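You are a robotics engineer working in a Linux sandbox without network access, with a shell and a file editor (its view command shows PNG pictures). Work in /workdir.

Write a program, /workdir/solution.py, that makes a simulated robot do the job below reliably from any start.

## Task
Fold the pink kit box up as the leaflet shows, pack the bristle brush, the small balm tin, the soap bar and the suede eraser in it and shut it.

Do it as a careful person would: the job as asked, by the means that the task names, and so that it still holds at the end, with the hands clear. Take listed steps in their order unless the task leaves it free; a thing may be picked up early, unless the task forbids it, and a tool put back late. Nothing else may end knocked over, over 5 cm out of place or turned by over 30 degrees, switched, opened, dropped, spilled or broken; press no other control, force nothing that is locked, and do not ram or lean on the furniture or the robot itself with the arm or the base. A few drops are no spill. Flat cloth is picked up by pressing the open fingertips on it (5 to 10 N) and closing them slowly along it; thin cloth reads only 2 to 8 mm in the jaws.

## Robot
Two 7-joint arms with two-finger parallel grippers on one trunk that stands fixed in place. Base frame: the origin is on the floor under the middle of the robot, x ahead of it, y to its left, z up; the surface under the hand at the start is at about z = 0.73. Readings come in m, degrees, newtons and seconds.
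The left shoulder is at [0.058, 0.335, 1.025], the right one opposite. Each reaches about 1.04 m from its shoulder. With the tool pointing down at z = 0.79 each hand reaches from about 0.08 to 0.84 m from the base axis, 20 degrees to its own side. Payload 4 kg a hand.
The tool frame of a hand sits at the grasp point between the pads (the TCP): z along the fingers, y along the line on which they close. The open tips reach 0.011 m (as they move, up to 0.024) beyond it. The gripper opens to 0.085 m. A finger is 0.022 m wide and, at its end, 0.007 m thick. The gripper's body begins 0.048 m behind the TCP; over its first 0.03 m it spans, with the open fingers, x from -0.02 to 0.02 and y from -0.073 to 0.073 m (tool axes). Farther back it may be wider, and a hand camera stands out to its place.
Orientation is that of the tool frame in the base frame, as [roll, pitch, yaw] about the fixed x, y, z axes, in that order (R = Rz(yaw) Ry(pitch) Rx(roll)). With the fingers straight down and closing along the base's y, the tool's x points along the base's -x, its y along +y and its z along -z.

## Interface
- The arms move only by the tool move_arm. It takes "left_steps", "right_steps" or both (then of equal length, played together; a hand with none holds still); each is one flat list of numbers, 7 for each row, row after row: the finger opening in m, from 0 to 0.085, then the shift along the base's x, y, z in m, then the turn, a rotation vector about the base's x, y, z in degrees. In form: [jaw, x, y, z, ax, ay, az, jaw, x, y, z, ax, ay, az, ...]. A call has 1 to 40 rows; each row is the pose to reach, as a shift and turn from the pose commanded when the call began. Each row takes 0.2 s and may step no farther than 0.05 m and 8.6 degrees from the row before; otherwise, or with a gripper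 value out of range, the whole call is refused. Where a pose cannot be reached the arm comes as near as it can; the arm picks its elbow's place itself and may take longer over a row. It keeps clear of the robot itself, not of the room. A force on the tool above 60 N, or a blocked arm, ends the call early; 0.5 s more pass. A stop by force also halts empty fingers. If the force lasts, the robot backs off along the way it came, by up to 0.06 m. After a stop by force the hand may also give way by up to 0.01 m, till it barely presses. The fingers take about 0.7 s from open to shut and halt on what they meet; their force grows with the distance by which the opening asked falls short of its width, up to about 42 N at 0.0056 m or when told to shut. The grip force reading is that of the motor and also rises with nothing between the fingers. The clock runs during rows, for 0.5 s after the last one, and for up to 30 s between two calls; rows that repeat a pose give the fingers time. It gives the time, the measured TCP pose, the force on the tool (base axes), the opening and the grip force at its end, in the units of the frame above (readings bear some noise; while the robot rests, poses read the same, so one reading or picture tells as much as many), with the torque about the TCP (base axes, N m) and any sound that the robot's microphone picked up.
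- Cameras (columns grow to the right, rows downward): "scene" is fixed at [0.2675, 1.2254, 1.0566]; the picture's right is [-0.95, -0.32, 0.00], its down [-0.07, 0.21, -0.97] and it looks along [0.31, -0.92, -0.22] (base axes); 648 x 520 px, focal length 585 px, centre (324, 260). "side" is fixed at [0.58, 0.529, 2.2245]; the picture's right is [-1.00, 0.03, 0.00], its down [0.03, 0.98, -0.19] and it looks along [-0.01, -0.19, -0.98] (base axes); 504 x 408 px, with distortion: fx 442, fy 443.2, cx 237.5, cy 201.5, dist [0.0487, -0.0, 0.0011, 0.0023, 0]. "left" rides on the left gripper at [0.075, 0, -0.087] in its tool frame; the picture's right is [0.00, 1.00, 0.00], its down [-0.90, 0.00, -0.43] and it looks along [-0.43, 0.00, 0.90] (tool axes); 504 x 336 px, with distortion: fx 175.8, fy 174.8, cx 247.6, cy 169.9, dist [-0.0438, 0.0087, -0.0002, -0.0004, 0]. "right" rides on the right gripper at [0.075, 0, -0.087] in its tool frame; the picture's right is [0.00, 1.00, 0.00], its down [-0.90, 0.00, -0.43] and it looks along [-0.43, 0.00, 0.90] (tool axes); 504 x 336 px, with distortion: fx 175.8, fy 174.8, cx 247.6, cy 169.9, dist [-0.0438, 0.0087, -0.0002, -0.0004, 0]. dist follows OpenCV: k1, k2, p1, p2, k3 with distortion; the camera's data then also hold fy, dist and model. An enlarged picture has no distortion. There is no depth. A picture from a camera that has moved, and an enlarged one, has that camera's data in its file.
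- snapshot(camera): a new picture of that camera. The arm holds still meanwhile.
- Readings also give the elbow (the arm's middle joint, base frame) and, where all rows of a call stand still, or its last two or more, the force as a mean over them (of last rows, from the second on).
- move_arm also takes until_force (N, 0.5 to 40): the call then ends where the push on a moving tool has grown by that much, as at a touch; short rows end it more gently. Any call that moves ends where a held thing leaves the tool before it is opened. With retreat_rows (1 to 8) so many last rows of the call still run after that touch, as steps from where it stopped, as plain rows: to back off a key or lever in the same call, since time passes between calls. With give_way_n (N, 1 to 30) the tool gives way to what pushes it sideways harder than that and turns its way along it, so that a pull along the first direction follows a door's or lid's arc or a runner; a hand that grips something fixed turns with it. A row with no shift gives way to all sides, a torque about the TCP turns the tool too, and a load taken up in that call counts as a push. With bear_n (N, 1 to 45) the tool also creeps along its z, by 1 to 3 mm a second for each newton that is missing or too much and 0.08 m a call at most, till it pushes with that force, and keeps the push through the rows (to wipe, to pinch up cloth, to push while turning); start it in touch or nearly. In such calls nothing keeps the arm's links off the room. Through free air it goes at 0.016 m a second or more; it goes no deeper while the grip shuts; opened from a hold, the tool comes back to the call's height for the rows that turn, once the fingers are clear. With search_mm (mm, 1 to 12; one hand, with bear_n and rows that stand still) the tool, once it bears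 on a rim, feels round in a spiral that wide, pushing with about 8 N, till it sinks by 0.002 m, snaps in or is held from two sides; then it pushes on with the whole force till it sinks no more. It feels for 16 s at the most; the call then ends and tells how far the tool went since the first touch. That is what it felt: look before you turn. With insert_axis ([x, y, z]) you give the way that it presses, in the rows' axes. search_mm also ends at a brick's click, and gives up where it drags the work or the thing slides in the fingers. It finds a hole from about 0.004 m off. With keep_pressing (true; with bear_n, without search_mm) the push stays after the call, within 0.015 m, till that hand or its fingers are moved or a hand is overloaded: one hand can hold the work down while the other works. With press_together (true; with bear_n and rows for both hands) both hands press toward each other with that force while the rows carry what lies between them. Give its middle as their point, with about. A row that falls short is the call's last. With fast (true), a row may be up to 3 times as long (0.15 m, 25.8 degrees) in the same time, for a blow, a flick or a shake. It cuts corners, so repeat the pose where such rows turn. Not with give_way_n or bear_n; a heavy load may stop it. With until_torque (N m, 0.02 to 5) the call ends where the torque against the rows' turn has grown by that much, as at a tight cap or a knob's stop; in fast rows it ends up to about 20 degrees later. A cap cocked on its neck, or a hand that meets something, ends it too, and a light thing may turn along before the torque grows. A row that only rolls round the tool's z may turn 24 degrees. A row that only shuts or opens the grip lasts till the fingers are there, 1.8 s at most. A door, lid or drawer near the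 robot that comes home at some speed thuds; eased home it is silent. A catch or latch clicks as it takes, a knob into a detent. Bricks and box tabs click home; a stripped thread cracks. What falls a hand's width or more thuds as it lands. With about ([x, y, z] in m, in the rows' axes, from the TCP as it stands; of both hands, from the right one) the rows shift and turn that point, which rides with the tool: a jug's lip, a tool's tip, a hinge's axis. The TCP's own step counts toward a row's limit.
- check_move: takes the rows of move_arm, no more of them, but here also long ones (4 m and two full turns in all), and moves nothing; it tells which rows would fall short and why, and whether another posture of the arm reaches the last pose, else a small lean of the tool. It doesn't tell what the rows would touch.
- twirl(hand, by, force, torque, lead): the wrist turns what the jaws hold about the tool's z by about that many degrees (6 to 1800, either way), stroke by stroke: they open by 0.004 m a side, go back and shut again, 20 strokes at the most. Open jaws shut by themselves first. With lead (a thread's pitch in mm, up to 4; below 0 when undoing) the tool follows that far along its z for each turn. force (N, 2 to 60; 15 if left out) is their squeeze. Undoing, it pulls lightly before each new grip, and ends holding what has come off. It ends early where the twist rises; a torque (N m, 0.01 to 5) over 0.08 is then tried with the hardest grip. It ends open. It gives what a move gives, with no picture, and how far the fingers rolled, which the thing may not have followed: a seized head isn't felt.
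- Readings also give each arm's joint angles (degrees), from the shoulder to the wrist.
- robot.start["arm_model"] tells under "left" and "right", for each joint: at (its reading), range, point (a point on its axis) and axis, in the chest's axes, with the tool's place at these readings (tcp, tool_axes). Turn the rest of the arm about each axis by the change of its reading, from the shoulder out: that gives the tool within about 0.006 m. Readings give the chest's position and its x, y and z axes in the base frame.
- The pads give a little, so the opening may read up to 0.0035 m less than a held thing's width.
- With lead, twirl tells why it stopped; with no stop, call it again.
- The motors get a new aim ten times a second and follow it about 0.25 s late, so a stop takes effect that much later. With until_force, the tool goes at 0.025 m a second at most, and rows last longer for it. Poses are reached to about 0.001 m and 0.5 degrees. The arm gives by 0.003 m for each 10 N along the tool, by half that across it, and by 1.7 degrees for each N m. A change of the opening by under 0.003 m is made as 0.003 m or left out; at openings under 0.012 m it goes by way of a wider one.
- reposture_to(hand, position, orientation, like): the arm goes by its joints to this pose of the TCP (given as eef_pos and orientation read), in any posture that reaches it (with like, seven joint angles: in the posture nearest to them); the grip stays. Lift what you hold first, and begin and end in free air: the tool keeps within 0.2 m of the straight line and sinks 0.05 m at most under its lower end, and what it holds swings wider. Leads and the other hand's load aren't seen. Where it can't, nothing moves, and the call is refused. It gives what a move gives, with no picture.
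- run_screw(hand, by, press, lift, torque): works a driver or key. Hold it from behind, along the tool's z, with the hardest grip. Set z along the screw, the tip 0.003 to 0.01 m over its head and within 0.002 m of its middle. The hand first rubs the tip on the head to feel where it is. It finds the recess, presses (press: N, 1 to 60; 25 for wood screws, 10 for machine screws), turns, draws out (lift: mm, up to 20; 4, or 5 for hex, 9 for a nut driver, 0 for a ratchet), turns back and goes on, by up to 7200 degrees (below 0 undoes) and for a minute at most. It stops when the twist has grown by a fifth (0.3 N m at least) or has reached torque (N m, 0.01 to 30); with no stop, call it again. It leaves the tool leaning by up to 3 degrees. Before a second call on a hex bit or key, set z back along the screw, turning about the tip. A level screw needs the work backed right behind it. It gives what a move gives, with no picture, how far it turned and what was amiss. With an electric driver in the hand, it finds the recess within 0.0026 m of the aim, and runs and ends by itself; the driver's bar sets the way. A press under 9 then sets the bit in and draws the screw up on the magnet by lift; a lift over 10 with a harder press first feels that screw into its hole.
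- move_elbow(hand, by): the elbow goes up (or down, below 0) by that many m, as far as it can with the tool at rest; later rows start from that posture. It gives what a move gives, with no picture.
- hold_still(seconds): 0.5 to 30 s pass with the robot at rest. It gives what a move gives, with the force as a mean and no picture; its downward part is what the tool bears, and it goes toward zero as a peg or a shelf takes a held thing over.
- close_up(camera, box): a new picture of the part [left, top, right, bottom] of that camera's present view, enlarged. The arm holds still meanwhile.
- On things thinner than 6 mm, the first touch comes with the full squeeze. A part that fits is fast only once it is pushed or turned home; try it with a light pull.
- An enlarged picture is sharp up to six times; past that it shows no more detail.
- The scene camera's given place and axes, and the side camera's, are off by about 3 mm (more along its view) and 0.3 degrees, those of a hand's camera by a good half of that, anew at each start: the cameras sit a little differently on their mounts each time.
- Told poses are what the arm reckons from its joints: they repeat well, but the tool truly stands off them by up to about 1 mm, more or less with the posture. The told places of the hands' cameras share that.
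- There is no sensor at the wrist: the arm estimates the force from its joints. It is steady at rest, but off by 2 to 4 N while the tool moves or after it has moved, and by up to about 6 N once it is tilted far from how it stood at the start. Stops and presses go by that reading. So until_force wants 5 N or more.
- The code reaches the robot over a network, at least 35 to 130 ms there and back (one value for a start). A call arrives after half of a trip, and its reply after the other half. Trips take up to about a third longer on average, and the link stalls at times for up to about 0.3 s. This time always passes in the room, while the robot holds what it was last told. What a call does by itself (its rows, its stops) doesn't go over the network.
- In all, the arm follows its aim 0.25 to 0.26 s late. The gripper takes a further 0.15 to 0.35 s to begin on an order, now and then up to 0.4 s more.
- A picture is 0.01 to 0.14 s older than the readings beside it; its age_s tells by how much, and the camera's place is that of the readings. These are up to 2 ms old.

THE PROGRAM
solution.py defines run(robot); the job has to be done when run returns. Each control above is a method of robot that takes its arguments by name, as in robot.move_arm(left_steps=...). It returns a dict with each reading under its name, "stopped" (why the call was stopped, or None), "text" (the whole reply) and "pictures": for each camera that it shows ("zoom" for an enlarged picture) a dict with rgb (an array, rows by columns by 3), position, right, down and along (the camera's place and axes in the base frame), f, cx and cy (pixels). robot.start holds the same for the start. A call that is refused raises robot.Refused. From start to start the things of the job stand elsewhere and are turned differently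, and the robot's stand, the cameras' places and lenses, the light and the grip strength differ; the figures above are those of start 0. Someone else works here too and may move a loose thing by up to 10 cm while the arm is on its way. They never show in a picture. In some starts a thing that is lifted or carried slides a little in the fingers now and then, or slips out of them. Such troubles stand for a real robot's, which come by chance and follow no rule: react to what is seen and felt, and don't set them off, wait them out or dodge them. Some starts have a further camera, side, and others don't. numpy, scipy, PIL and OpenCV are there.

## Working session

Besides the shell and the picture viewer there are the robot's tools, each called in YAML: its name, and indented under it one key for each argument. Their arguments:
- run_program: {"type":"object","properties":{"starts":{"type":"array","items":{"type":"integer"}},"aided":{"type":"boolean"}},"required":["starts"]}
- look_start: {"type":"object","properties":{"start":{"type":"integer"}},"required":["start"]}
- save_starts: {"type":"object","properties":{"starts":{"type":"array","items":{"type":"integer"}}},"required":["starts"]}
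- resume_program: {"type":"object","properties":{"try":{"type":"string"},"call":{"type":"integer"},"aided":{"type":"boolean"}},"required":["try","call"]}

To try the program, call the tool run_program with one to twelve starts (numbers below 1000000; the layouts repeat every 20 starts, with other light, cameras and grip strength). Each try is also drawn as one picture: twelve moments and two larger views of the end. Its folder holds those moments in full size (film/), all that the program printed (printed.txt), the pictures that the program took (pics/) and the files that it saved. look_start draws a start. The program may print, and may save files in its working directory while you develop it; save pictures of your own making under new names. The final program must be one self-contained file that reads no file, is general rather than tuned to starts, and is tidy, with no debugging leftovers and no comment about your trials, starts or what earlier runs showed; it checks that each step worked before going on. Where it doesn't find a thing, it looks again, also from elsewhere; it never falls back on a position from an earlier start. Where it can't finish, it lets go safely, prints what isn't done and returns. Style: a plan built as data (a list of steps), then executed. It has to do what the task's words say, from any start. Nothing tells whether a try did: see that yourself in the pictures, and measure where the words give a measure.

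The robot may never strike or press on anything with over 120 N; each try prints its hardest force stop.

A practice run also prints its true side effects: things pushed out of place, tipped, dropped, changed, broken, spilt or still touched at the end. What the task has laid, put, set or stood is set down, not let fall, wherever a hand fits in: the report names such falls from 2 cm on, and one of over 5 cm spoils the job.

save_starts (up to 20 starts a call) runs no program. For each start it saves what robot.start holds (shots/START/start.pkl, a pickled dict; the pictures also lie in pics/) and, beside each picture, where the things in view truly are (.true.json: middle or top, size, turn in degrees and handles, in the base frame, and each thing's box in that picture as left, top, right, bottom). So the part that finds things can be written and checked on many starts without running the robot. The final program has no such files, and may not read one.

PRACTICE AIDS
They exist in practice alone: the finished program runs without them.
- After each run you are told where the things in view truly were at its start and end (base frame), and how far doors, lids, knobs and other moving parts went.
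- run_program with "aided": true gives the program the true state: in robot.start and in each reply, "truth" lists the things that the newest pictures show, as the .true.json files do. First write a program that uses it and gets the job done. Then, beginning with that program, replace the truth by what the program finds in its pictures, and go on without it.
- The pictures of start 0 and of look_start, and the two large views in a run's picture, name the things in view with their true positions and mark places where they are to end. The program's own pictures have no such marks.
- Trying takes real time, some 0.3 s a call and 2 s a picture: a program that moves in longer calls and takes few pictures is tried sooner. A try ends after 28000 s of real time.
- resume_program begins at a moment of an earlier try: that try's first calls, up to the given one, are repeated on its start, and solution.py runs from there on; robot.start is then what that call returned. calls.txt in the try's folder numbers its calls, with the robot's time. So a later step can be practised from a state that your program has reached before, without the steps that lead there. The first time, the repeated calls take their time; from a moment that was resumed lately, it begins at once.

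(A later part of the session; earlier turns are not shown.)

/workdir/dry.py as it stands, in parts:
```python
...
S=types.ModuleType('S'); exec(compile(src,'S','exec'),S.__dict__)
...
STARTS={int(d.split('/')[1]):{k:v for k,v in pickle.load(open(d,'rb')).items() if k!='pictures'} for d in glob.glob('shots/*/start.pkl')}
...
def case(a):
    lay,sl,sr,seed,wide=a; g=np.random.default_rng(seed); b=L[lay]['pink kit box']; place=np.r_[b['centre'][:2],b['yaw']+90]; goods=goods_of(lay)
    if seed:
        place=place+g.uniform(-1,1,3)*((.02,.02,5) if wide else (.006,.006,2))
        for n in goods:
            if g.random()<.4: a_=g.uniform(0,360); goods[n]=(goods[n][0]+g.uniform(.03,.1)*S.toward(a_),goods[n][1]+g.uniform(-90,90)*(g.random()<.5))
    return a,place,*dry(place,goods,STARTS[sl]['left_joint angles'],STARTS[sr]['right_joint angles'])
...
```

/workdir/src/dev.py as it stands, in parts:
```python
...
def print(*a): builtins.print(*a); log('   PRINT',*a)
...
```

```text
truly, at the end (base frame, m): pink kit box middle [0.36, 0.158, 0.731], turned -92.0 degrees; bristle brush middle [0.392, 0.19, 0.743], turned -92.0 degrees; pink kit box inside top [0.362, 0.158, 0.733], turned -92.0 degrees; small balm tin middle [0.336, 0.197, 0.742], turned -92.0 degrees; soap bar middle [0.338, 0.118, 0.742], turned -91.0 degrees; suede eraser middle [0.39, 0.111, 0.741], turned -91.0 degrees; pink kit box right lid wing middle [0.36, 0.07, 0.758], turned to 87.8 degrees (shut 90.0, open 0.0); pink kit box right back ear middle [0.431, 0.091, 0.756], turned to 89.6 degrees (shut 90.0, open 0.0); pink kit box left lid wing middle [0.366, 0.245, 0.758], turned to 87.8 degrees (shut 90.0, open 0.0); pink kit box left back ear middle [0.435, 0.22, 0.756], turned to 89.6 degrees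 (shut 90.0, open 0.0); pink kit box right side middle [0.357, 0.066, 0.756], turned to 89.5 degrees (shut 90.0, open 0.0); pink kit box left side middle [0.363, 0.25, 0.756], turned to 89.5 degrees (shut 90.0, open 0.0); pink kit box lid middle [0.365, 0.158, 0.777], turned to 92.7 degrees (shut 90.0, open 0.0); pink kit box back wall middle [0.436, 0.155, 0.756], turned to 89.9 degrees (shut 90.0, open 0.0); pink kit box wall top middle [0.286, 0.16, 0.781], turned to 87.3 degrees (shut 90.0, open 0.0); pink kit box left front ear middle [0.288, 0.223, 0.756], turned to 89.6 degrees (shut 90.0, open 0.0)
truly, parts that move: pink kit box front wall turns from 90 (shut) to 0 (open) degrees: -0 at the start, -0.1 to 90.7 on the way, 89.4 at the end; pink kit box left side turns from 90 (shut) to 0 (open) degrees: 0 at the start, 0 to 137.1 on the way, 89.5 at the end; pink kit box wall top turns from 90 (shut) to 0 (open) degrees: -0 at the start, -0 to 88.7 on the way, 87.3 at the end; pink kit box left front ear turns from 90 (shut) to 0 (open) degrees: -0 at the start, -4.5 to 171.9 on the way, 89.6 at the end; pink kit box back wall turns from 90 (shut) to 0 (open) degrees: -0 at the start, -2.6 to 90.5 on the way, 89.9 at the end; pink kit box inner wall turns from 90 (shut) to 0 (open) degrees: 0 at the start, 0 to 137.3 on the way, 91.9 at the end; pink kit box right side turns from 90 (shut) to 0 (open) degrees: 0 at the start, 0 to 137.5 on the way, 89.5 at the end; pink kit box left back ear turns from 90 (shut) to 0 (open) degrees: 0 at the start, -4.5 to 172 on the way, 89.6 at the end
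roll the front wall over the ears and lock it: the front wall did not fold flat round the ears
roll the front wall over the ears and lock it: the front wall stands at 45 degrees, the wall top stands at 42 degrees, the inner wall stands at 54 degrees, the left side stands at 71 degrees, the right side stands at 71 degrees
The box is folded, packed and shut.

start 236: the program ran to its end; ended at 632 s after 334 calls; force stops 0; side effects: none; picture: runs/094_start236/film.png
truly, at the start (base frame, m): pink kit box middle [0.435, 0.155, 0.731], turned -90.0 degrees; bristle brush middle [0.505, -0.16, 0.749], turned -90.0 degrees; pink kit box inside top [0.437, 0.155, 0.733], turned -90.0 degrees; small balm tin middle [0.43, -0.095, 0.748], turned -90.0 degrees; soap bar middle [0.425, -0.188, 0.748], turned -86.0 degrees; suede eraser middle [0.352, -0.13, 0.747], turned -95.0 degrees; pink kit box back wall middle [0.537, 0.155, 0.731], turned to -0.0 degrees (shut 90.0, open 0.0); pink kit box left back ear middle [0.536, 0.271, 0.731], turned to 0.0 degrees (shut 90.0, open 0.0); pink kit box left side middle [0.435, 0.271, 0.731], turned to 0.0 degrees (shut 90.0, open 0.0); pink kit box lid middle [0.633, 0.155, 0.731], turned to 0.0 degrees (shut 90.0, open 0.0); pink kit box left lid wing middle [0.636, 0.261, 0.731], turned to 0.0 degrees (shut 90.0, open 0.0); pink kit box right back ear middle [0.536, 0.039, 0.731], turned to 0.0 degrees (shut 90.0, open 0.0); pink kit box right side middle [0.435, 0.039, 0.731], turned to 0.0 degrees (shut 90.0, open 0.0); pink kit box front wall middle [0.334, 0.155, 0.731], turned to -0.0 degrees (shut 90.0, open 0.0); pink kit box left front ear middle [0.333, 0.271, 0.731], turned to -0.0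 degrees (shut 90.0, open 0.0); pink kit box right lid wing middle [0.636, 0.05, 0.731], turned to 0.0 degrees (shut 90.0, open 0.0)
truly, at the end (base frame, m): pink kit box middle [0.354, 0.155, 0.731], turned -90.0 degrees; bristle brush middle [0.386, 0.189, 0.743], turned -91.0 degrees; pink kit box inside top [0.356, 0.155, 0.733], turned -90.0 degrees; small balm tin middle [0.329, 0.193, 0.742], turned -91.0 degrees; soap bar middle [0.332, 0.118, 0.742], turned -90.0 degrees; suede eraser middle [0.385, 0.109, 0.741], turned -90.0 degrees; pink kit box right lid wing middle [0.356, 0.068, 0.758], turned to 87.8 degrees (shut 90.0, open 0.0); pink kit box right back ear middle [0.427, 0.091, 0.756], turned to 89.8 degrees (shut 90.0, open 0.0); pink kit box left lid wing middle [0.357, 0.243, 0.758], turned to 87.8 degrees (shut 90.0, open 0.0); pink kit box left back ear middle [0.428, 0.219, 0.756], turned to 89.8 degrees (shut 90.0, open 0.0); pink kit box right side middle [0.354, 0.064, 0.756], turned to 89.5 degrees (shut 90.0, open 0.0); pink kit box lid middle [0.359, 0.155, 0.777], turned to 92.3 degrees (shut 90.0, open 0.0); pink kit box left side middle [0.355, 0.247, 0.756], turned to 89.5 degrees (shut 90.0, open 0.0); pink kit box back wall middle [0.431, 0.155, 0.756], turned to 90.3 degrees (shut 90.0, open 0.0); pink kit box wall top middle [0.281, 0.156, 0.781], turned to 87.2 degrees (shut 90.0, open 0.0); pink kit box right front ear middle [0.28, 0.093, 0.756], turned to 89.6 degrees (shut 90.0, open 0.0)
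truly, parts that move: pink kit box back wall turns from 90 (shut) to 0 (open) degrees: -0 at the start, -2.2 to 90.6 on the way, 90.3 at the end; pink kit box left back ear turns from 90 (shut) to 0 (open) degrees: 0 at the start, -4.3 to 172 on the way, 89.8 at the end; pink kit box left side turns from 90 (shut) to 0 (open) degrees: 0 at the start, 0 to 137 on the way, 89.5 at the end; pink kit box lid turns from 90 (shut) to 0 (open) degrees: 0 at the start, 0 to 92.3 on the way, 92.3 at the end; pink kit box left lid wing turns from 90 (shut) to 0 (open) degrees: 0 at the start, 0 to 95.3 on the way, 87.8 at the end; pink kit box right back ear turns from 90 (shut) to 0 (open) degrees: 0 at the start, -5.3 to 172 on the way, 89.8 at the end; pink kit box right side turns from 90 (shut) to 0 (open) degrees: 0 at the start, 0 to 137.5 on the way, 89.5 at the end; pink kit box front wall turns from 90 (shut) to 0 (open) degrees: -0 at the start, -0.1 to 90.7 on the way, 89.4 at the end
The box is folded, packed and shut.

start 237: the program ran to its end; ended at 643 s after 335 calls; force stops 0; side effects: none; picture: runs/094_start237/film.png
truly, at the start (base frame, m): pink kit box middle [0.435, 0.155, 0.731], turned -90.0 degrees; bristle brush middle [0.505, -0.16, 0.749], turned -90.0 degrees; pink kit box inside top [0.437, 0.155, 0.733], turned -90.0 degrees; small balm tin middle [0.43, -0.095, 0.748], turned -90.0 degrees; soap bar middle [0.425, -0.188, 0.748], turned -86.0 degrees; suede eraser middle [0.352, -0.13, 0.747], turned -95.0 degrees; goods board middle [0.43, -0.14, 0.734], turned -90.0 degrees; pink kit box left side middle [0.435, 0.271, 0.731], turned to 0.0 degrees (shut 90.0, open 0.0); pink kit box front wall middle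 [0.334, 0.155, 0.731], turned to -0.0 degrees (shut 90.0, open 0.0); pink kit box wall top middle [0.306, 0.155, 0.731], turned to -0.0 degrees (shut 90.0, open 0.0); pink kit box back wall middle [0.537, 0.155, 0.731], turned to -0.0 degrees (shut 90.0, open 0.0); pink kit box left front ear middle [0.333, 0.271, 0.731], turned to -0.0 degrees (shut 90.0, open 0.0); pink kit box left back ear middle [0.536, 0.271, 0.731], turned to 0.0 degrees (shut 90.0, open 0.0); pink kit box inner wall middle [0.279, 0.155, 0.731], turned to 0.0 degrees (shut 90.0, open 0.0); pink kit box right side middle [0.435, 0.039, 0.731], turned to 0.0 degrees (shut 90.0, open 0.0); pink kit box right front ear middle [0.333, 0.039, 0.731], turned to -0.0 degrees (shut 90.0, open 0.0)
truly, at the end (base frame, m): pink kit box middle [0.352, 0.153, 0.731], turned -90.0 degrees; bristle brush middle [0.382, 0.186, 0.743], turned -89.0 degrees; pink kit box inside top [0.354, 0.153, 0.733], turned -90.0 degrees; small balm tin middle [0.328, 0.19, 0.742], turned -91.0 degrees; soap bar middle [0.331, 0.112, 0.742], turned -89.0 degrees; suede eraser middle [0.384, 0.109, 0.741], turned -90.0 degrees; pink kit box left lid wing middle [0.354, 0.241, 0.758], turned to 87.8 degrees (shut 90.0, open 0.0); pink kit box left back ear middle [0.425, 0.218, 0.756], turned to 89.7 degrees (shut 90.0, open 0.0); pink kit box right lid wing middle [0.355, 0.066, 0.758], turned to 87.8 degrees (shut 90.0, open 0.0); pink kit box right back ear middle [0.425, 0.09, 0.756], turned to 89.7 degrees (shut 90.0, open 0.0); pink kit box left side middle [0.352, 0.245, 0.756], turned to 89.5 degrees (shut 90.0, open 0.0); pink kit box lid middle [0.357, 0.153, 0.777], turned to 92.4 degrees (shut 90.0, open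 0.0); pink kit box right side middle [0.352, 0.062, 0.756], turned to 89.5 degrees (shut 90.0, open 0.0); pink kit box back wall middle [0.428, 0.154, 0.756], turned to 90.2 degrees (shut 90.0, open 0.0); pink kit box wall top middle [0.278, 0.153, 0.781], turned to 86.7 degrees (shut 90.0, open 0.0); pink kit box left front ear middle [0.278, 0.216, 0.756], turned to 89.6 degrees (shut 90.0, open 0.0)
truly, parts that move: pink kit box left side turns from 90 (shut) to 0 (open) degrees: 0 at the start, 0 to 137.5 on the way, 89.5 at the end; pink kit box front wall turns from 90 (shut) to 0 (open) degrees: -0 at the start, -0.1 to 90.7 on the way, 89.4 at the end; pink kit box wall top turns from 90 (shut) to 0 (open) degrees: -0 at the start, -0 to 88.1 on the way, 86.7 at the end; pink kit box back wall turns from 90 (shut) to 0 (open) degrees: -0 at the start, -2.3 to 90.6 on the way, 90.2 at the end; pink kit box left front ear turns from 90 (shut) to 0 (open) degrees: -0 at the start, -5.2 to 172 on the way, 89.6 at the end; pink kit box left back ear turns from 90 (shut) to 0 (open) degrees: 0 at the start, -5.2 to 172 on the way, 89.7 at the end; pink kit box inner wall turns from 90 (shut) to 0 (open) degrees: 0 at the start, 0 to 134.5 on the way, 92.5 at the end; pink kit box right side turns from 90 (shut) to 0 (open) degrees: 0 at the start, 0 to 137 on the way, 89.5 at the end
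The box is folded, packed and shut.

start 238: the program ran to its end; ended at 630 s after 337 calls; force stops 0; side effects: none; picture: runs/094_start238/film.png
truly, at the start (base frame, m): pink kit box middle [0.456, 0.162, 0.731], turned -94.0 degrees; bristle brush middle [0.505, -0.16, 0.749], turned -90.0 degrees; pink kit box inside top [0.457, 0.162, 0.733], turned -94.0 degrees; small balm tin middle [0.43, -0.095, 0.748], turned -90.0 degrees; soap bar middle [0.425, -0.188, 0.748], turned -86.0 degrees; suede eraser middle [0.352, -0.13, 0.747], turned -95.0 degrees; pink kit box back wall middle [0.557, 0.155, 0.731], turned to -0.0 degrees (shut 90.0, open 0.0); pink kit box right back ear middle [0.548, 0.039, 0.731], turned to 0.0 degrees (shut 90.0, open 0.0); pink kit box right side middle [0.447, 0.046, 0.731], turned to 0.0 degrees (shut 90.0, open 0.0); pink kit box lid middle [0.652, 0.148, 0.731], turned to 0.0 degrees (shut 90.0, open 0.0); pink kit box right lid wing middle [0.648, 0.042, 0.731], turned to 0.0 degrees (shut 90.0, open 0.0); pink kit box left back ear middle [0.564, 0.27, 0.731], turned to 0.0 degrees (shut 90.0, open 0.0); pink kit box left side middle [0.464, 0.278, 0.731], turned to 0.0 degrees (shut 90.0, open 0.0); pink kit box front wall middle [0.355, 0.169, 0.731], turned to -0.0 degrees (shut 90.0, open 0.0); goods board middle [0.43, -0.14, 0.734], turned -90.0 degrees; pink kit box left lid wing middle [0.663, 0.253, 0.731], turned to 0.0 degrees (shut 90.0, open 0.0)
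truly, at the end (base frame, m): pink kit box middle [0.371, 0.166, 0.731], turned -96.0 degrees; bristle brush middle [0.406, 0.196, 0.743], turned -96.0 degrees; pink kit box inside top [0.372, 0.166, 0.733], turned -96.0 degrees; small balm tin middle [0.352, 0.205, 0.742], turned -92.0 degrees; soap bar middle [0.347, 0.127, 0.742], turned -96.0 degrees; suede eraser middle [0.399, 0.117, 0.741], turned -96.0 degrees; pink kit box left lid wing middle [0.382, 0.253, 0.758], turned to 87.8 degrees (shut 90.0, open 0.0); pink kit box left back ear middle [0.449, 0.223, 0.756], turned to 91.8 degrees (shut 90.0, open 0.0); pink kit box right lid wing middle [0.364, 0.079, 0.758], turned to 87.8 degrees (shut 90.0, open 0.0); pink kit box right back ear middle [0.437, 0.095, 0.756], turned to 89.9 degrees (shut 90.0, open 0.0); pink kit box left side middle [0.38, 0.257, 0.756], turned to 89.6 degrees (shut 90.0, open 0.0); pink kit box right side middle [0.361, 0.075, 0.756], turned to 89.5 degrees (shut 90.0, open 0.0); pink kit box lid middle [0.375, 0.166, 0.777], turned to 92.2 degrees (shut 90.0, open 0.0); pink kit box back wall middle [0.447, 0.158, 0.756], turned to 90.4 degrees (shut 90.0, open 0.0); pink kit box wall top middle [0.298, 0.174, 0.781], turned to 86.5 degrees (shut 90.0, open 0.0); pink kit box left front ear middle [0.304, 0.236, 0.756], turned to 89.6 degrees (shut 90.0, open 0.0)
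truly, parts that move: pink kit box back wall turns from 90 (shut) to 0 (open) degrees: -0 at the start, -2.8 to 90.5 on the way, 90.4 at the end; pink kit box right back ear turns from 90 (shut) to 0 (open) degrees: 0 at the start, -5.5 to 172 on the way, 89.9 at the end; pink kit box right side turns from 90 (shut) to 0 (open) degrees: 0 at the start, 0 to 137.7 on the way, 89.5 at the end; pink kit box lid turns from 90 (shut) to 0 (open) degrees: 0 at the start, 0 to 92.3 on the way, 92.2 at the end; pink kit box right lid wing turns from 90 (shut) to 0 (open) degrees: 0 at the start, 0 to 94.2 on the way, 87.8 at the end; pink kit box left back ear turns from 90 (shut) to 0 (open) degrees: 0 at the start, -4.6 to 172 on the way, 91.8 at the end; pink kit box left side turns from 90 (shut) to 0 (open) degrees: 0 at the start, 0 to 137.1 on the way, 89.6 at the end; pink kit box front wall turns from 90 (shut) to 0 (open) degrees: -0 at the start, -0.1 to 90.7 on the way, 89.4 at the end
The box is folded, packed and shut.

start 239: the program ran to its end; ended at 633 s after 337 calls; force stops 0; side effects: none; picture: runs/094_start239/film.png
truly, at the start (base frame, m): pink kit box middle [0.435, 0.155, 0.731], turned -90.0 degrees; bristle brush middle [0.505, -0.16, 0.749], turned -90.0 degrees; pink kit box inside top [0.437, 0.155, 0.733], turned -90.0 degrees; small balm tin middle [0.43, -0.095, 0.748], turned -90.0 degrees; soap bar middle [0.425, -0.188, 0.748], turned -86.0 degrees; suede eraser middle [0.352, -0.13, 0.747], turned -95.0 degrees; pink kit box back wall middle [0.537, 0.155, 0.731], turned to -0.0 degrees (shut 90.0, open 0.0); pink kit box left back ear middle [0.536, 0.271, 0.731], turned to 0.0 degrees (shut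 90.0, open 0.0); pink kit box lid middle [0.633, 0.155, 0.731], turned to 0.0 degrees (shut 90.0, open 0.0); pink kit box right back ear middle [0.536, 0.039, 0.731], turned to 0.0 degrees (shut 90.0, open 0.0); pink kit box left side middle [0.435, 0.271, 0.731], turned to 0.0 degrees (shut 90.0, open 0.0); goods board middle [0.43, -0.14, 0.734], turned -90.0 degrees; pink kit box right side middle [0.435, 0.039, 0.731], turned to 0.0 degrees (shut 90.0, open 0.0); pink kit box left lid wing middle [0.636, 0.261, 0.731], turned to 0.0 degrees (shut 90.0, open 0.0); pink kit box right lid wing middle [0.636, 0.05, 0.731], turned to 0.0 degrees (shut 90.0, open 0.0); pink kit box front wall middle [0.334, 0.155, 0.731], turned to -0.0 degrees (shut 90.0, open 0.0)
truly, at the end (base frame, m): pink kit box middle [0.35, 0.146, 0.731], turned -89.0 degrees; bristle brush middle [0.379, 0.181, 0.743], turned -89.0 degrees; pink kit box inside top [0.351, 0.146, 0.733], turned -89.0 degrees; small balm tin middle [0.325, 0.183, 0.742], turned -91.0 degrees; soap bar middle [0.33, 0.106, 0.742], turned -88.0 degrees; suede eraser middle [0.383, 0.1, 0.741], turned -89.0 degrees; pink kit box left lid wing middle [0.351, 0.234, 0.758], turned to 87.8 degrees (shut 90.0, open 0.0); pink kit box right lid wing middle [0.353, 0.059, 0.758], turned to 87.8 degrees (shut 90.0, open 0.0); pink kit box right back ear middle [0.424, 0.083, 0.756], turned to 89.9 degrees (shut 90.0, open 0.0); pink kit box left back ear middle [0.421, 0.211, 0.756], turned to 91.7 degrees (shut 90.0, open 0.0); pink kit box left side middle [0.348, 0.238, 0.756], turned to 89.5 degrees (shut 90.0, open 0.0); pink kit box right side middle [0.351, 0.055, 0.756], turned to 89.5 degrees (shut 90.0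, open 0.0); pink kit box lid middle [0.354, 0.146, 0.777], turned to 92.2 degrees (shut 90.0, open 0.0); pink kit box back wall middle [0.426, 0.147, 0.756], turned to 90.4 degrees (shut 90.0, open 0.0); pink kit box wall top middle [0.276, 0.145, 0.781], turned to 87.2 degrees (shut 90.0, open 0.0); pink kit box left front ear middle [0.275, 0.208, 0.756], turned to 89.6 degrees (shut 90.0, open 0.0)
truly, parts that move: pink kit box back wall turns from 90 (shut) to 0 (open) degrees: -0 at the start, -3.2 to 90.6 on the way, 90.4 at the end; pink kit box left back ear turns from 90 (shut) to 0 (open) degrees: 0 at the start, -4 to 172 on the way, 91.7 at the end; pink kit box lid turns from 90 (shut) to 0 (open) degrees: 0 at the start, 0 to 92.2 on the way, 92.2 at the end; pink kit box right back ear turns from 90 (shut) to 0 (open) degrees: 0 at the start, -4.5 to 172 on the way, 89.9 at the end; pink kit box left side turns from 90 (shut) to 0 (open) degrees: 0 at the start, 0 to 136.8 on the way, 89.5 at the end; pink kit box right side turns from 90 (shut) to 0 (open) degrees: 0 at the start, 0 to 137.1 on the way, 89.5 at the end; pink kit box left lid wing turns from 90 (shut) to 0 (open) degrees: 0 at the start, 0 to 94.8 on the way, 87.8 at the end; pink kit box right lid wing turns from 90 (shut) to 0 (open) degrees: 0 at the start, 0 to 94.5 on the way, 87.8 at the end
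The box is folded, packed and shut.

start 246: the program ran to its end; ended at 648 s after 337 calls; force stops 0; side effects: none; picture: runs/094_start246/film.png
truly, at the start (base frame, m): pink kit box middle [0.485, 0.055, 0.731], turned -90.0 degrees; bristle brush middle [0.555, -0.26, 0.749], turned -90.0 degrees; pink kit box inside top [0.487, 0.055, 0.733], turned -90.0 degrees; small balm tin middle [0.48, -0.195, 0.748], turned -90.0 degrees; soap bar middle [0.475, -0.288, 0.748], turned -86.0 degrees; suede eraser middle [0.402, -0.23, 0.747], turned -95.0 degrees; pink kit box front wall middle [0.384, 0.055, 0.731], turned to -0.0 degrees (shut 90.0, open 0.0); pink kit box left side middle [0.485, 0.171, 0.731], turned to 0.0 degrees (shut 90.0, open 0.0); pink kit box wall top middle [0.356, 0.055, 0.731], turned to -0.0 degrees (shut 90.0, open 0.0); pink kit box left front ear middle [0.383, 0.171, 0.731], turned to -0.0 degrees (shut 90.0, open 0.0); pink kit box inner wall middle [0.329, 0.055, 0.731], turned to 0.0 degrees (shut 90.0, open 0.0); pink kit box back wall middle [0.587, 0.055, 0.731], turned to -0.0 degrees (shut 90.0, open 0.0); pink kit box right side middle [0.485, -0.061, 0.731], turned to 0.0 degrees (shut 90.0, open 0.0); pink kit box left back ear middle [0.586, 0.171, 0.731], turned to 0.0 degrees (shut 90.0, open 0.0); pink kit box right front ear middle [0.383, -0.061, 0.731], turned to -0.0 degrees (shut 90.0, open 0.0); pink kit box right back ear middle [0.586, -0.061, 0.731], turned to 0.0 degrees (shut 90.0, open 0.0)
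truly, at the end (base frame, m): pink kit box middle [0.402, 0.049, 0.731], turned -89.0 degrees; bristle brush middle [0.432, 0.083, 0.743], turned -89.0 degrees; pink kit box inside top [0.404, 0.049, 0.733], turned -89.0 degrees; small balm tin middle [0.379, 0.084, 0.742], turned -90.0 degrees; soap bar middle [0.382, 0.008, 0.742], turned -89.0 degrees; suede eraser middle [0.435, 0.005, 0.741], turned -89.0 degrees; pink kit box left lid wing middle [0.403, 0.137, 0.758], turned to 87.8 degrees (shut 90.0, open 0.0); pink kit box left back ear middle [0.474, 0.115, 0.756], turned to 89.6 degrees (shut 90.0, open 0.0); pink kit box right lid wing middle [0.407, -0.038, 0.758], turned to 87.8 degrees (shut 90.0, open 0.0); pink kit box right back ear middle [0.477, -0.013, 0.756], turned to 89.6 degrees (shut 90.0, open 0.0); pink kit box left side middle [0.4, 0.141, 0.756], turned to 89.5 degrees (shut 90.0, open 0.0); pink kit box lid middle [0.407, 0.049, 0.777], turned to 92.7 degrees (shut 90.0, open 0.0); pink kit box right side middle [0.404, -0.042, 0.756], turned to 89.5 degrees (shut 90.0, open 0.0); pink kit box back wall middle [0.479, 0.051, 0.756], turned to 89.9 degrees (shut 90.0, open 0.0); pink kit box wall top middle [0.329, 0.048, 0.781], turned to 86.1 degrees (shut 90.0, open 0.0); pink kit box left front ear middle [0.328, 0.11, 0.756], turned to 89.6 degrees (shut 90.0, open 0.0)
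truly, parts that move: pink kit box front wall turns from 90 (shut) to 0 (open) degrees: -0 at the start, -0.1 to 90.7 on the way, 89.4 at the end; pink kit box left side turns from 90 (shut) to 0 (open) degrees: 0 at the start, 0 to 137.1 on the way, 89.5 at the end; pink kit box wall top turns from 90 (shut) to 0 (open) degrees: -0 at the start, -0 to 87.5 on the way, 86.1 at the end; pink kit box left front ear turns from 90 (shut) to 0 (open) degrees: -0 at the start, -4.5 to 172 on the way, 89.6 at the end; pink kit box inner wall turns from 90 (shut) to 0 (open) degrees: 0 at the start, 0 to 135.4 on the way, 93.1 at the end; pink kit box back wall turns from 90 (shut) to 0 (open) degrees: -0 at the start, -2.9 to 90.6 on the way, 89.9 at the end; pink kit box right side turns from 90 (shut) to 0 (open) degrees: 0 at the start, 0 to 137 on the way, 89.5 at the end; pink kit box left back ear turns from 90 (shut) to 0 (open) degrees: 0 at the start, -4.4 to 172 on the way, 89.6 at the end
The box is folded, packed and shut.

start 289: the program ran to its end; ended at 686 s after 351 calls; force stops 0; side effects: none; picture: runs/094_start289/film.png
truly, at the start (base frame, m): pink kit box middle [0.562, 0.262, 0.731], turned -92.0 degrees; bristle brush middle [0.605, -0.06, 0.749], turned -90.0 degrees; pink kit box inside top [0.563, 0.262, 0.733], turned -92.0 degrees; small balm tin middle [0.53, 0.005, 0.748], turned -90.0 degrees; soap bar middle [0.525, -0.088, 0.748], turned -86.0 degrees; suede eraser middle [0.452, -0.03, 0.747], turned -95.0 degrees; pink kit box front wall middle [0.46, 0.266, 0.731], turned to -0.0 degrees (shut 90.0, open 0.0); pink kit box wall top middle [0.432, 0.267, 0.731], turned to -0.0 degrees (shut 90.0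, open 0.0); pink kit box right front ear middle [0.455, 0.15, 0.731], turned to -0.0 degrees (shut 90.0, open 0.0); pink kit box inner wall middle [0.405, 0.267, 0.731], turned to 0.0 degrees (shut 90.0, open 0.0); pink kit box right side middle [0.558, 0.146, 0.731], turned to 0.0 degrees (shut 90.0, open 0.0); pink kit box left front ear middle [0.463, 0.382, 0.731], turned to -0.0 degrees (shut 90.0, open 0.0); pink kit box left side middle [0.565, 0.378, 0.731], turned to 0.0 degrees (shut 90.0, open 0.0); pink kit box back wall middle [0.663, 0.259, 0.731], turned to -0.0 degrees (shut 90.0, open 0.0); goods board middle [0.53, -0.04, 0.734], turned -90.0 degrees; pink kit box right back ear middle [0.658, 0.143, 0.731], turned to 0.0 degrees (shut 90.0, open 0.0)
truly, at the end (base frame, m): pink kit box middle [0.439, 0.269, 0.731], turned -92.0 degrees; bristle brush middle [0.471, 0.301, 0.743], turned -92.0 degrees; pink kit box inside top [0.441, 0.269, 0.733], turned -92.0 degrees; small balm tin middle [0.417, 0.307, 0.742], turned -90.0 degrees; soap bar middle [0.416, 0.227, 0.742], turned -92.0 degrees; suede eraser middle [0.469, 0.22, 0.741], turned -92.0 degrees; pink kit box left lid wing middle [0.444, 0.357, 0.758], turned to 87.8 degrees (shut 90.0, open 0.0); pink kit box left back ear middle [0.513, 0.331, 0.756], turned to 91.9 degrees (shut 90.0, open 0.0); pink kit box right lid wing middle [0.439, 0.181, 0.758], turned to 87.8 degrees (shut 90.0, open 0.0); pink kit box right back ear middle [0.51, 0.203, 0.756], turned to 90.1 degrees (shut 90.0, open 0.0); pink kit box left side middle [0.442, 0.361, 0.756], turned to 89.6 degrees (shut 90.0, open 0.0); pink kit box right side middle [0.436, 0.177, 0.756], turned to 89.5 degrees (shut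 90.0, open 0.0); pink kit box lid middle [0.443, 0.269, 0.777], turned to 92.2 degrees (shut 90.0, open 0.0); pink kit box back wall middle [0.515, 0.267, 0.756], turned to 90.4 degrees (shut 90.0, open 0.0); pink kit box wall top middle [0.365, 0.271, 0.781], turned to 85.4 degrees (shut 90.0, open 0.0); pink kit box left front ear middle [0.367, 0.334, 0.756], turned to 89.6 degrees (shut 90.0, open 0.0)
truly, parts that move: pink kit box front wall turns from 90 (shut) to 0 (open) degrees: -0 at the start, -0.1 to 90.7 on the way, 89.4 at the end; pink kit box wall top turns from 90 (shut) to 0 (open) degrees: -0 at the start, -0 to 86.8 on the way, 85.4 at the end; pink kit box right front ear turns from 90 (shut) to 0 (open) degrees: -0 at the start, -4.7 to 172 on the way, 89.6 at the end; pink kit box inner wall turns from 90 (shut) to 0 (open) degrees: 0 at the start, 0 to 139.5 on the way, 93.8 at the end; pink kit box right side turns from 90 (shut) to 0 (open) degrees: 0 at the start, 0 to 137.3 on the way, 89.5 at the end; pink kit box left front ear turns from 90 (shut) to 0 (open) degrees: -0 at the start, -2.7 to 172 on the way, 89.6 at the end; pink kit box left side turns from 90 (shut) to 0 (open) degrees: 0 at the start, 0 to 136 on the way, 89.6 at the end; pink kit box back wall turns from 90 (shut) to 0 (open) degrees: -0 at the start, -3.1 to 90.6 on the way, 90.4 at the end
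The box is folded, packed and shut.
```

save_starts:
  starts: [234]

```text
shots/234: start.pkl, pics/000_scene.true.json, pics/000_right.true.json, pics/000_left.true.json, pics/000_side.true.json
```

```bash
cd /workdir && python3 - <<'E'
from dry import *
st=STARTS[234]
for h in S.HANDS: print(h,st[h+'_joint angles'],st[h+'_eef_pos'],st[h+'_orientation'],st[h+'_elbow'])
_,_,rec,out=case((14,234,234,0,0))
for w,m in rec[:44:2]: print(w,' '.join(f'{k}={m[k]:.0f}' for k in ('fore-fore','wrist-wrist','grip-grip','lj7','rj7','lj4','rj4','lerr','rerr')))
for k in sorted(STARTS): print(k,*[np.round(STARTS[k][h+'_eef_pos'],2) for h in S.HANDS],end='; ')
E
cat runs/094_start234/calls.txt
```

```text
left [16.5, 34.9, -24.4, 57.0, 13.7, 90.6, 143.2] [0.5384, 0.0747, 1.0665] [-180.0, 0.0, -180.0] [0.29, 0.2681, 1.3709]
right [119.6, -40.5, 76.2, 95.4, 39.3, 94.7, 136.4] [0.425, -0.3388, 1.0692] [-180.0, 0.0, -180.0] [0.2021, -0.5592, 1.3489]
/view_from_sides:611#0 fore-fore=429 wrist-wrist=429 grip-grip=429 lj7=32 rj7=39 lj4=55 rj4=50 lerr=-0 rerr=-0
/view_from_sides:611#2 fore-fore=424 wrist-wrist=419 grip-grip=416 lj7=45 rj7=52 lj4=58 rj4=50 lerr=-0 rerr=-0
/view_from_sides:611#4 fore-fore=419 wrist-wrist=409 grip-grip=404 lj7=58 rj7=66 lj4=61 rj4=50 lerr=-0 rerr=-0
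/view_from_sides:611#6 fore-fore=414 wrist-wrist=399 grip-grip=391 lj7=71 rj7=79 lj4=64 rj4=50 lerr=-0 rerr=-0
/view_from_sides:611#8 fore-fore=410 wrist-wrist=390 grip-grip=379 lj7=83 rj7=93 lj4=66 rj4=51 lerr=-0 rerr=-0
/view_from_sides:611#10 fore-fore=405 wrist-wrist=380 grip-grip=367 lj7=96 rj7=108 lj4=68 rj4=51 lerr=-0 rerr=-0
/view_from_sides:611#12 fore-fore=400 wrist-wrist=371 grip-grip=355 lj7=108 rj7=123 lj4=71 rj4=52 lerr=-0 rerr=-0
/view_from_sides:611#14 fore-fore=396 wrist-wrist=361 grip-grip=342 lj7=120 rj7=138 lj4=70 rj4=53 lerr=-0 rerr=-0
/view_from_sides:611#16 fore-fore=392 wrist-wrist=352 grip-grip=330 lj7=133 rj7=154 lj4=68 rj4=55 lerr=-0 rerr=-0
/view_from_sides:611#18 fore-fore=387 wrist-wrist=342 grip-grip=318 lj7=145 rj7=169 lj4=66 rj4=56 lerr=-0 rerr=-0
/view_from_sides:611#20 fore-fore=383 wrist-wrist=333 grip-grip=306 lj7=157 rj7=165 lj4=65 rj4=58 lerr=-0 rerr=-0
/view_from_sides:611#22 fore-fore=379 wrist-wrist=324 grip-grip=294 lj7=169 rj7=150 lj4=63 rj4=59 lerr=-0 rerr=-0
/view_from_sides:611#24 fore-fore=375 wrist-wrist=315 grip-grip=282 lj7=169 rj7=131 lj4=61 rj4=61 lerr=-0 rerr=-1
/view_from_sides:611#26 fore-fore=371 wrist-wrist=307 grip-grip=271 lj7=157 rj7=110 lj4=60 rj4=63 lerr=-0 rerr=-3
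/view_from_sides:611#28 fore-fore=368 wrist-wrist=299 grip-grip=261 lj7=145 rj7=89 lj4=59 rj4=65 lerr=-0 rerr=-7
/view_from_sides:611#30 fore-fore=367 wrist-wrist=294 grip-grip=253 lj7=134 rj7=68 lj4=57 rj4=68 lerr=-0 rerr=-15
/view_from_sides:611#32 fore-fore=370 wrist-wrist=293 grip-grip=249 lj7=122 rj7=47 lj4=56 rj4=70 lerr=-0 rerr=-31
/view_from_sides:611#34 fore-fore=379 wrist-wrist=299 grip-grip=253 lj7=110 rj7=26 lj4=55 rj4=70 lerr=-0 rerr=-58
/view_from_sides:611#36 fore-fore=386 wrist-wrist=303 grip-grip=256 lj7=105 rj7=16 lj4=55 rj4=69 lerr=-0 rerr=-74
/take_bearings:105REPOSTURE#0 fore-fore=353 wrist-wrist=266 grip-grip=218 lj7=88 rj7=54 lj4=56 rj4=67 lerr=0 rerr=0
/find_blank:627#1 fore-fore=340 wrist-wrist=259 grip-grip=215 lj7=92 rj7=59 lj4=55 rj4=67 lerr=-0 rerr=-0
/find_blank:627#3 fore-fore=314 wrist-wrist=246 grip-grip=208 lj7=100 rj7=70 lj4=54 rj4=66 lerr=-0 rerr=-0
0 [0.48 0.25 1.  ] [ 0.5  -0.22  1.04]; 1 [0.52 0.16 1.01] [ 0.51 -0.18  1.01]; 2 [0.49 0.24 1.06] [ 0.52 -0.16  0.98]; 3 [0.52 0.16 0.96] [ 0.51 -0.37  1.01]; 4 [0.52 0.16 1.  ] [ 0.55 -0.3   0.99]; 5 [0.45 0.11 1.07] [ 0.58 -0.43  0.98]; 6 [0.53 0.11 1.01] [ 0.47 -0.41  1.03]; 7 [0.49 0.23 0.99] [ 0.5  -0.21  0.97]; 8 [0.52 0.15 1.02] [ 0.52 -0.28  1.02]; 9 [0.52 0.36 0.98] [ 0.44 -0.12  1.06]; 10 [0.5  0.21 1.  ] [ 0.56 -0.29  0.97]; 11 [0.49 0.23 0.98] [ 0.48 -0.25  1.02]; 12 [0.52 0.16 0.99] [ 0.53 -0.33  0.99]; 13 [0.51 0.2  0.98] [ 0.56 -0.29  0.98]; 14 [0.46 0.05 0.97] [ 0.46 -0.28  1.05]; 15 [0.52 0.16 1.03] [ 0.49 -0.23  1.05]; 16 [0.5  0.21 1.05] [ 0.49 -0.23  0.99]; 17 [0.5  0.21 1.04] [ 0.49 -0.23  1.05]; 18 [0.44 0.12 1.04] [ 0.54 -0.33  1.  ]; 19 [0.43 0.15 1.05] [ 0.51 -0.2   0.98]; 52 [0.52 0.16 1.04] [ 0.54 -0.25  0.99]; 112 [0.44 0.12 1.05] [ 0.47 -0.27  1.02]; 132 [0.52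 0.14 0.96] [ 0.51 -0.37  1.05]; 209 [0.49 0.24 1.05] [ 0.45 -0.11  1.07]; 226 [0.38 0.03 1.04] [ 0.53 -0.33  1.  ]; 229 [0.5  0.23 1.06] [ 0.5  -0.21  1.  ]; 234 [0.54 0.07 1.07] [ 0.42 -0.34  1.07]; 249 [0.52 0.26 1.03] [ 0.53 -0.11  1.01]; 269 [0.53 0.33 1.01] [ 0.53 -0.13  1.03]; 1 8.5 s move_arm
2 10.3 s move_arm
3 11.8 s move_arm
```

save_starts:
  starts: [1000,1001,1002,1003,1004,1005,1006,1007,1008,1009,1010,1011,1012,1013,1014,1015,1016,1017,1018,1019]

```text
shots/1000: start.pkl, pics/000_scene.true.json, pics/000_right.true.json, pics/000_left.true.json, pics/000_side.true.json
shots/1001: start.pkl, pics/000_scene.true.json, pics/000_right.true.json, pics/000_left.true.json, pics/000_side.true.json
shots/1002: start.pkl, pics/000_scene.true.json, pics/000_right.true.json, pics/000_left.true.json, pics/000_side.true.json
shots/1003: start.pkl, pics/000_scene.true.json, pics/000_right.true.json, pics/000_left.true.json, pics/000_side.true.json
shots/1004: start.pkl, pics/000_scene.true.json, pics/000_right.true.json, pics/000_left.true.json, pics/000_side.true.json
shots/1005: start.pkl, pics/000_scene.true.json, pics/000_right.true.json, pics/000_left.true.json, pics/000_side.true.json
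shots/1006: start.pkl, pics/000_scene.true.json, pics/000_right.true.json, pics/000_left.true.json, pics/000_side.true.json
shots/1007: start.pkl, pics/000_scene.true.json, pics/000_right.true.json, pics/000_left.true.json, pics/000_side.true.json
shots/1008: start.pkl, pics/000_scene.true.json, pics/000_right.true.json, pics/000_left.true.json, pics/000_side.true.json
shots/1009: start.pkl, pics/000_scene.true.json, pics/000_right.true.json, pics/000_left.true.json, pics/000_side.true.json
shots/1010: start.pkl, pics/000_scene.true.json, pics/000_right.true.json, pics/000_left.true.json, pics/000_side.true.json
shots/1011: start.pkl, pics/000_scene.true.json, pics/000_right.true.json, pics/000_left.true.json, pics/000_side.true.json
shots/1012: start.pkl, pics/000_scene.true.json, pics/000_right.true.json, pics/000_left.true.json, pics/000_side.true.json
shots/1013: start.pkl, pics/000_scene.true.json, pics/000_right.true.json, pics/000_left.true.json, pics/000_side.true.json
shots/1014: start.pkl, pics/000_scene.true.json, pics/000_right.true.json, pics/000_left.true.json, pics/000_side.true.json
shots/1015: start.pkl, pics/000_scene.true.json, pics/000_right.true.json, pics/000_left.true.json, pics/000_side.true.json
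shots/1016: start.pkl, pics/000_scene.true.json, pics/000_right.true.json, pics/000_left.true.json, pics/000_side.true.json
shots/1017: start.pkl, pics/000_scene.true.json, pics/000_right.true.json, pics/000_left.true.json, pics/000_side.true.json
shots/1018: start.pkl, pics/000_scene.true.json, pics/000_right.true.json, pics/000_left.true.json, pics/000_side.true.json
shots/1019: start.pkl, pics/000_scene.true.json, pics/000_right.true.json, pics/000_left.true.json, pics/000_side.true.json
```

save_starts:
  starts: [1023,1025,1026,1028,1029,1032,1034,1043,1045,1046,1048,1049,1052,1054,1063,1065,1066,1068,1069,1072]

```text
shots/1023: start.pkl, pics/000_scene.true.json, pics/000_right.true.json, pics/000_left.true.json, pics/000_side.true.json
shots/1025: start.pkl, pics/000_scene.true.json, pics/000_right.true.json, pics/000_left.true.json, pics/000_side.true.json
shots/1026: start.pkl, pics/000_scene.true.json, pics/000_right.true.json, pics/000_left.true.json, pics/000_side.true.json
shots/1028: start.pkl, pics/000_scene.true.json, pics/000_right.true.json, pics/000_left.true.json, pics/000_side.true.json
shots/1029: start.pkl, pics/000_scene.true.json, pics/000_right.true.json, pics/000_left.true.json, pics/000_side.true.json
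shots/1032: start.pkl, pics/000_scene.true.json, pics/000_right.true.json, pics/000_left.true.json, pics/000_side.true.json
shots/1034: start.pkl, pics/000_scene.true.json, pics/000_right.true.json, pics/000_left.true.json, pics/000_side.true.json
shots/1043: start.pkl, pics/000_scene.true.json, pics/000_right.true.json, pics/000_left.true.json, pics/000_side.true.json
shots/1045: start.pkl, pics/000_scene.true.json, pics/000_right.true.json, pics/000_left.true.json, pics/000_side.true.json
shots/1046: start.pkl, pics/000_scene.true.json, pics/000_right.true.json, pics/000_left.true.json, pics/000_side.true.json
shots/1048: start.pkl, pics/000_scene.true.json, pics/000_right.true.json, pics/000_left.true.json, pics/000_side.true.json
shots/1049: start.pkl, pics/000_scene.true.json, pics/000_right.true.json, pics/000_left.true.json, pics/000_side.true.json
shots/1052: start.pkl, pics/000_scene.true.json, pics/000_right.true.json, pics/000_left.true.json, pics/000_side.true.json
shots/1054: start.pkl, pics/000_scene.true.json, pics/000_right.true.json, pics/000_left.true.json, pics/000_side.true.json
shots/1063: start.pkl, pics/000_scene.true.json, pics/000_right.true.json, pics/000_left.true.json, pics/000_side.true.json
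shots/1065: start.pkl, pics/000_scene.true.json, pics/000_right.true.json, pics/000_left.true.json, pics/000_side.true.json
shots/1066: start.pkl, pics/000_scene.true.json, pics/000_right.true.json, pics/000_left.true.json, pics/000_side.true.json
shots/1068: start.pkl, pics/000_scene.true.json, pics/000_right.true.json, pics/000_left.true.json, pics/000_side.true.json
shots/1069: start.pkl, pics/000_scene.true.json, pics/000_right.true.json, pics/000_left.true.json, pics/000_side.true.json
shots/1072: start.pkl, pics/000_scene.true.json, pics/000_right.true.json, pics/000_left.true.json, pics/000_side.true.json
```

save_starts:
  starts: [1074,1080,1082,1083,1085,1086,1088,1089,1092,1094,1100,1102,1103,1105,1106,1108,1109,1112,1114,1120]

```text
shots/1074: start.pkl, pics/000_scene.true.json, pics/000_right.true.json, pics/000_left.true.json, pics/000_side.true.json
shots/1080: start.pkl, pics/000_scene.true.json, pics/000_right.true.json, pics/000_left.true.json, pics/000_side.true.json
shots/1082: start.pkl, pics/000_scene.true.json, pics/000_right.true.json, pics/000_left.true.json, pics/000_side.true.json
shots/1083: start.pkl, pics/000_scene.true.json, pics/000_right.true.json, pics/000_left.true.json, pics/000_side.true.json
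shots/1085: start.pkl, pics/000_scene.true.json, pics/000_right.true.json, pics/000_left.true.json, pics/000_side.true.json
shots/1086: start.pkl, pics/000_scene.true.json, pics/000_right.true.json, pics/000_left.true.json, pics/000_side.true.json
shots/1088: start.pkl, pics/000_scene.true.json, pics/000_right.true.json, pics/000_left.true.json, pics/000_side.true.json
shots/1089: start.pkl, pics/000_scene.true.json, pics/000_right.true.json, pics/000_left.true.json, pics/000_side.true.json
shots/1092: start.pkl, pics/000_scene.true.json, pics/000_right.true.json, pics/000_left.true.json, pics/000_side.true.json
shots/1094: start.pkl, pics/000_scene.true.json, pics/000_right.true.json, pics/000_left.true.json, pics/000_side.true.json
shots/1100: start.pkl, pics/000_scene.true.json, pics/000_right.true.json, pics/000_left.true.json, pics/000_side.true.json
shots/1102: start.pkl, pics/000_scene.true.json, pics/000_right.true.json, pics/000_left.true.json, pics/000_side.true.json
shots/1103: start.pkl, pics/000_scene.true.json, pics/000_right.true.json, pics/000_left.true.json, pics/000_side.true.json
shots/1105: start.pkl, pics/000_scene.true.json, pics/000_right.true.json, pics/000_left.true.json, pics/000_side.true.json
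shots/1106: start.pkl, pics/000_scene.true.json, pics/000_right.true.json, pics/000_left.true.json, pics/000_side.true.json
shots/1108: start.pkl, pics/000_scene.true.json, pics/000_right.true.json, pics/000_left.true.json, pics/000_side.true.json
shots/1109: start.pkl, pics/000_scene.true.json, pics/000_right.true.json, pics/000_left.true.json, pics/000_side.true.json
shots/1112: start.pkl, pics/000_scene.true.json, pics/000_right.true.json, pics/000_left.true.json, pics/000_side.true.json
shots/1114: start.pkl, pics/000_scene.true.json, pics/000_right.true.json, pics/000_left.true.json, pics/000_side.true.json
shots/1120: start.pkl, pics/000_scene.true.json, pics/000_right.true.json, pics/000_left.true.json, pics/000_side.true.json
```

save_starts:
  starts: [1121,1122,1123,1124,1125,1126,1127,1128,1129,1130,1131,1132,1133,1134,1135,1136,1137,1138,1139,1140]

```text
shots/1121: start.pkl, pics/000_scene.true.json, pics/000_right.true.json, pics/000_left.true.json, pics/000_side.true.json
shots/1122: start.pkl, pics/000_scene.true.json, pics/000_right.true.json, pics/000_left.true.json, pics/000_side.true.json
shots/1123: start.pkl, pics/000_scene.true.json, pics/000_right.true.json, pics/000_left.true.json, pics/000_side.true.json
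shots/1124: start.pkl, pics/000_scene.true.json, pics/000_right.true.json, pics/000_left.true.json, pics/000_side.true.json
shots/1125: start.pkl, pics/000_scene.true.json, pics/000_right.true.json, pics/000_left.true.json, pics/000_side.true.json
shots/1126: start.pkl, pics/000_scene.true.json, pics/000_right.true.json, pics/000_left.true.json, pics/000_side.true.json
shots/1127: start.pkl, pics/000_scene.true.json, pics/000_right.true.json, pics/000_left.true.json, pics/000_side.true.json
shots/1128: start.pkl, pics/000_scene.true.json, pics/000_right.true.json, pics/000_left.true.json, pics/000_side.true.json
shots/1129: start.pkl, pics/000_scene.true.json, pics/000_right.true.json, pics/000_left.true.json, pics/000_side.true.json
shots/1130: start.pkl, pics/000_scene.true.json, pics/000_right.true.json, pics/000_left.true.json, pics/000_side.true.json
shots/1131: start.pkl, pics/000_scene.true.json, pics/000_right.true.json, pics/000_left.true.json, pics/000_side.true.json
shots/1132: start.pkl, pics/000_scene.true.json, pics/000_right.true.json, pics/000_left.true.json, pics/000_side.true.json
shots/1133: start.pkl, pics/000_scene.true.json, pics/000_right.true.json, pics/000_left.true.json, pics/000_side.true.json
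shots/1134: start.pkl, pics/000_scene.true.json, pics/000_right.true.json, pics/000_left.true.json, pics/000_side.true.json
shots/1135: start.pkl, pics/000_scene.true.json, pics/000_right.true.json, pics/000_left.true.json, pics/000_side.true.json
shots/1136: start.pkl, pics/000_scene.true.json, pics/000_right.true.json, pics/000_left.true.json, pics/000_side.true.json
shots/1137: start.pkl, pics/000_scene.true.json, pics/000_right.true.json, pics/000_left.true.json, pics/000_side.true.json
shots/1138: start.pkl, pics/000_scene.true.json, pics/000_right.true.json, pics/000_left.true.json, pics/000_side.true.json
shots/1139: start.pkl, pics/000_scene.true.json, pics/000_right.true.json, pics/000_left.true.json, pics/000_side.true.json
shots/1140: start.pkl, pics/000_scene.true.json, pics/000_right.true.json, pics/000_left.true.json, pics/000_side.true.json
```

save_starts:
  starts: [1141,1142,1143,1144,1145,1146,1147,1148,1149,1150,1151,1152,1153,1154,1155,1156,1157,1158,1159,1160]

```text
shots/1141: start.pkl, pics/000_scene.true.json, pics/000_right.true.json, pics/000_left.true.json, pics/000_side.true.json
shots/1142: start.pkl, pics/000_scene.true.json, pics/000_right.true.json, pics/000_left.true.json, pics/000_side.true.json
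shots/1143: start.pkl, pics/000_scene.true.json, pics/000_right.true.json, pics/000_left.true.json, pics/000_side.true.json
shots/1144: start.pkl, pics/000_scene.true.json, pics/000_right.true.json, pics/000_left.true.json, pics/000_side.true.json
shots/1145: start.pkl, pics/000_scene.true.json, pics/000_right.true.json, pics/000_left.true.json, pics/000_side.true.json
shots/1146: start.pkl, pics/000_scene.true.json, pics/000_right.true.json, pics/000_left.true.json, pics/000_side.true.json
shots/1147: start.pkl, pics/000_scene.true.json, pics/000_right.true.json, pics/000_left.true.json, pics/000_side.true.json
shots/1148: start.pkl, pics/000_scene.true.json, pics/000_right.true.json, pics/000_left.true.json, pics/000_side.true.json
shots/1149: start.pkl, pics/000_scene.true.json, pics/000_right.true.json, pics/000_left.true.json, pics/000_side.true.json
shots/1150: start.pkl, pics/000_scene.true.json, pics/000_right.true.json, pics/000_left.true.json, pics/000_side.true.json
shots/1151: start.pkl, pics/000_scene.true.json, pics/000_right.true.json, pics/000_left.true.json, pics/000_side.true.json
shots/1152: start.pkl, pics/000_scene.true.json, pics/000_right.true.json, pics/000_left.true.json, pics/000_side.true.json
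shots/1153: start.pkl, pics/000_scene.true.json, pics/000_right.true.json, pics/000_left.true.json, pics/000_side.true.json
shots/1154: start.pkl, pics/000_scene.true.json, pics/000_right.true.json, pics/000_left.true.json, pics/000_side.true.json
shots/1155: start.pkl, pics/000_scene.true.json, pics/000_right.true.json, pics/000_left.true.json, pics/000_side.true.json
shots/1156: start.pkl, pics/000_scene.true.json, pics/000_right.true.json, pics/000_left.true.json, pics/000_side.true.json
shots/1157: start.pkl, pics/000_scene.true.json, pics/000_right.true.json, pics/000_left.true.json, pics/000_side.true.json
shots/1158: start.pkl, pics/000_scene.true.json, pics/000_right.true.json, pics/000_left.true.json, pics/000_side.true.json
shots/1159: start.pkl, pics/000_scene.true.json, pics/000_right.true.json, pics/000_left.true.json, pics/000_side.true.json
shots/1160: start.pkl, pics/000_scene.true.json, pics/000_right.true.json, pics/000_left.true.json, pics/000_side.true.json
```

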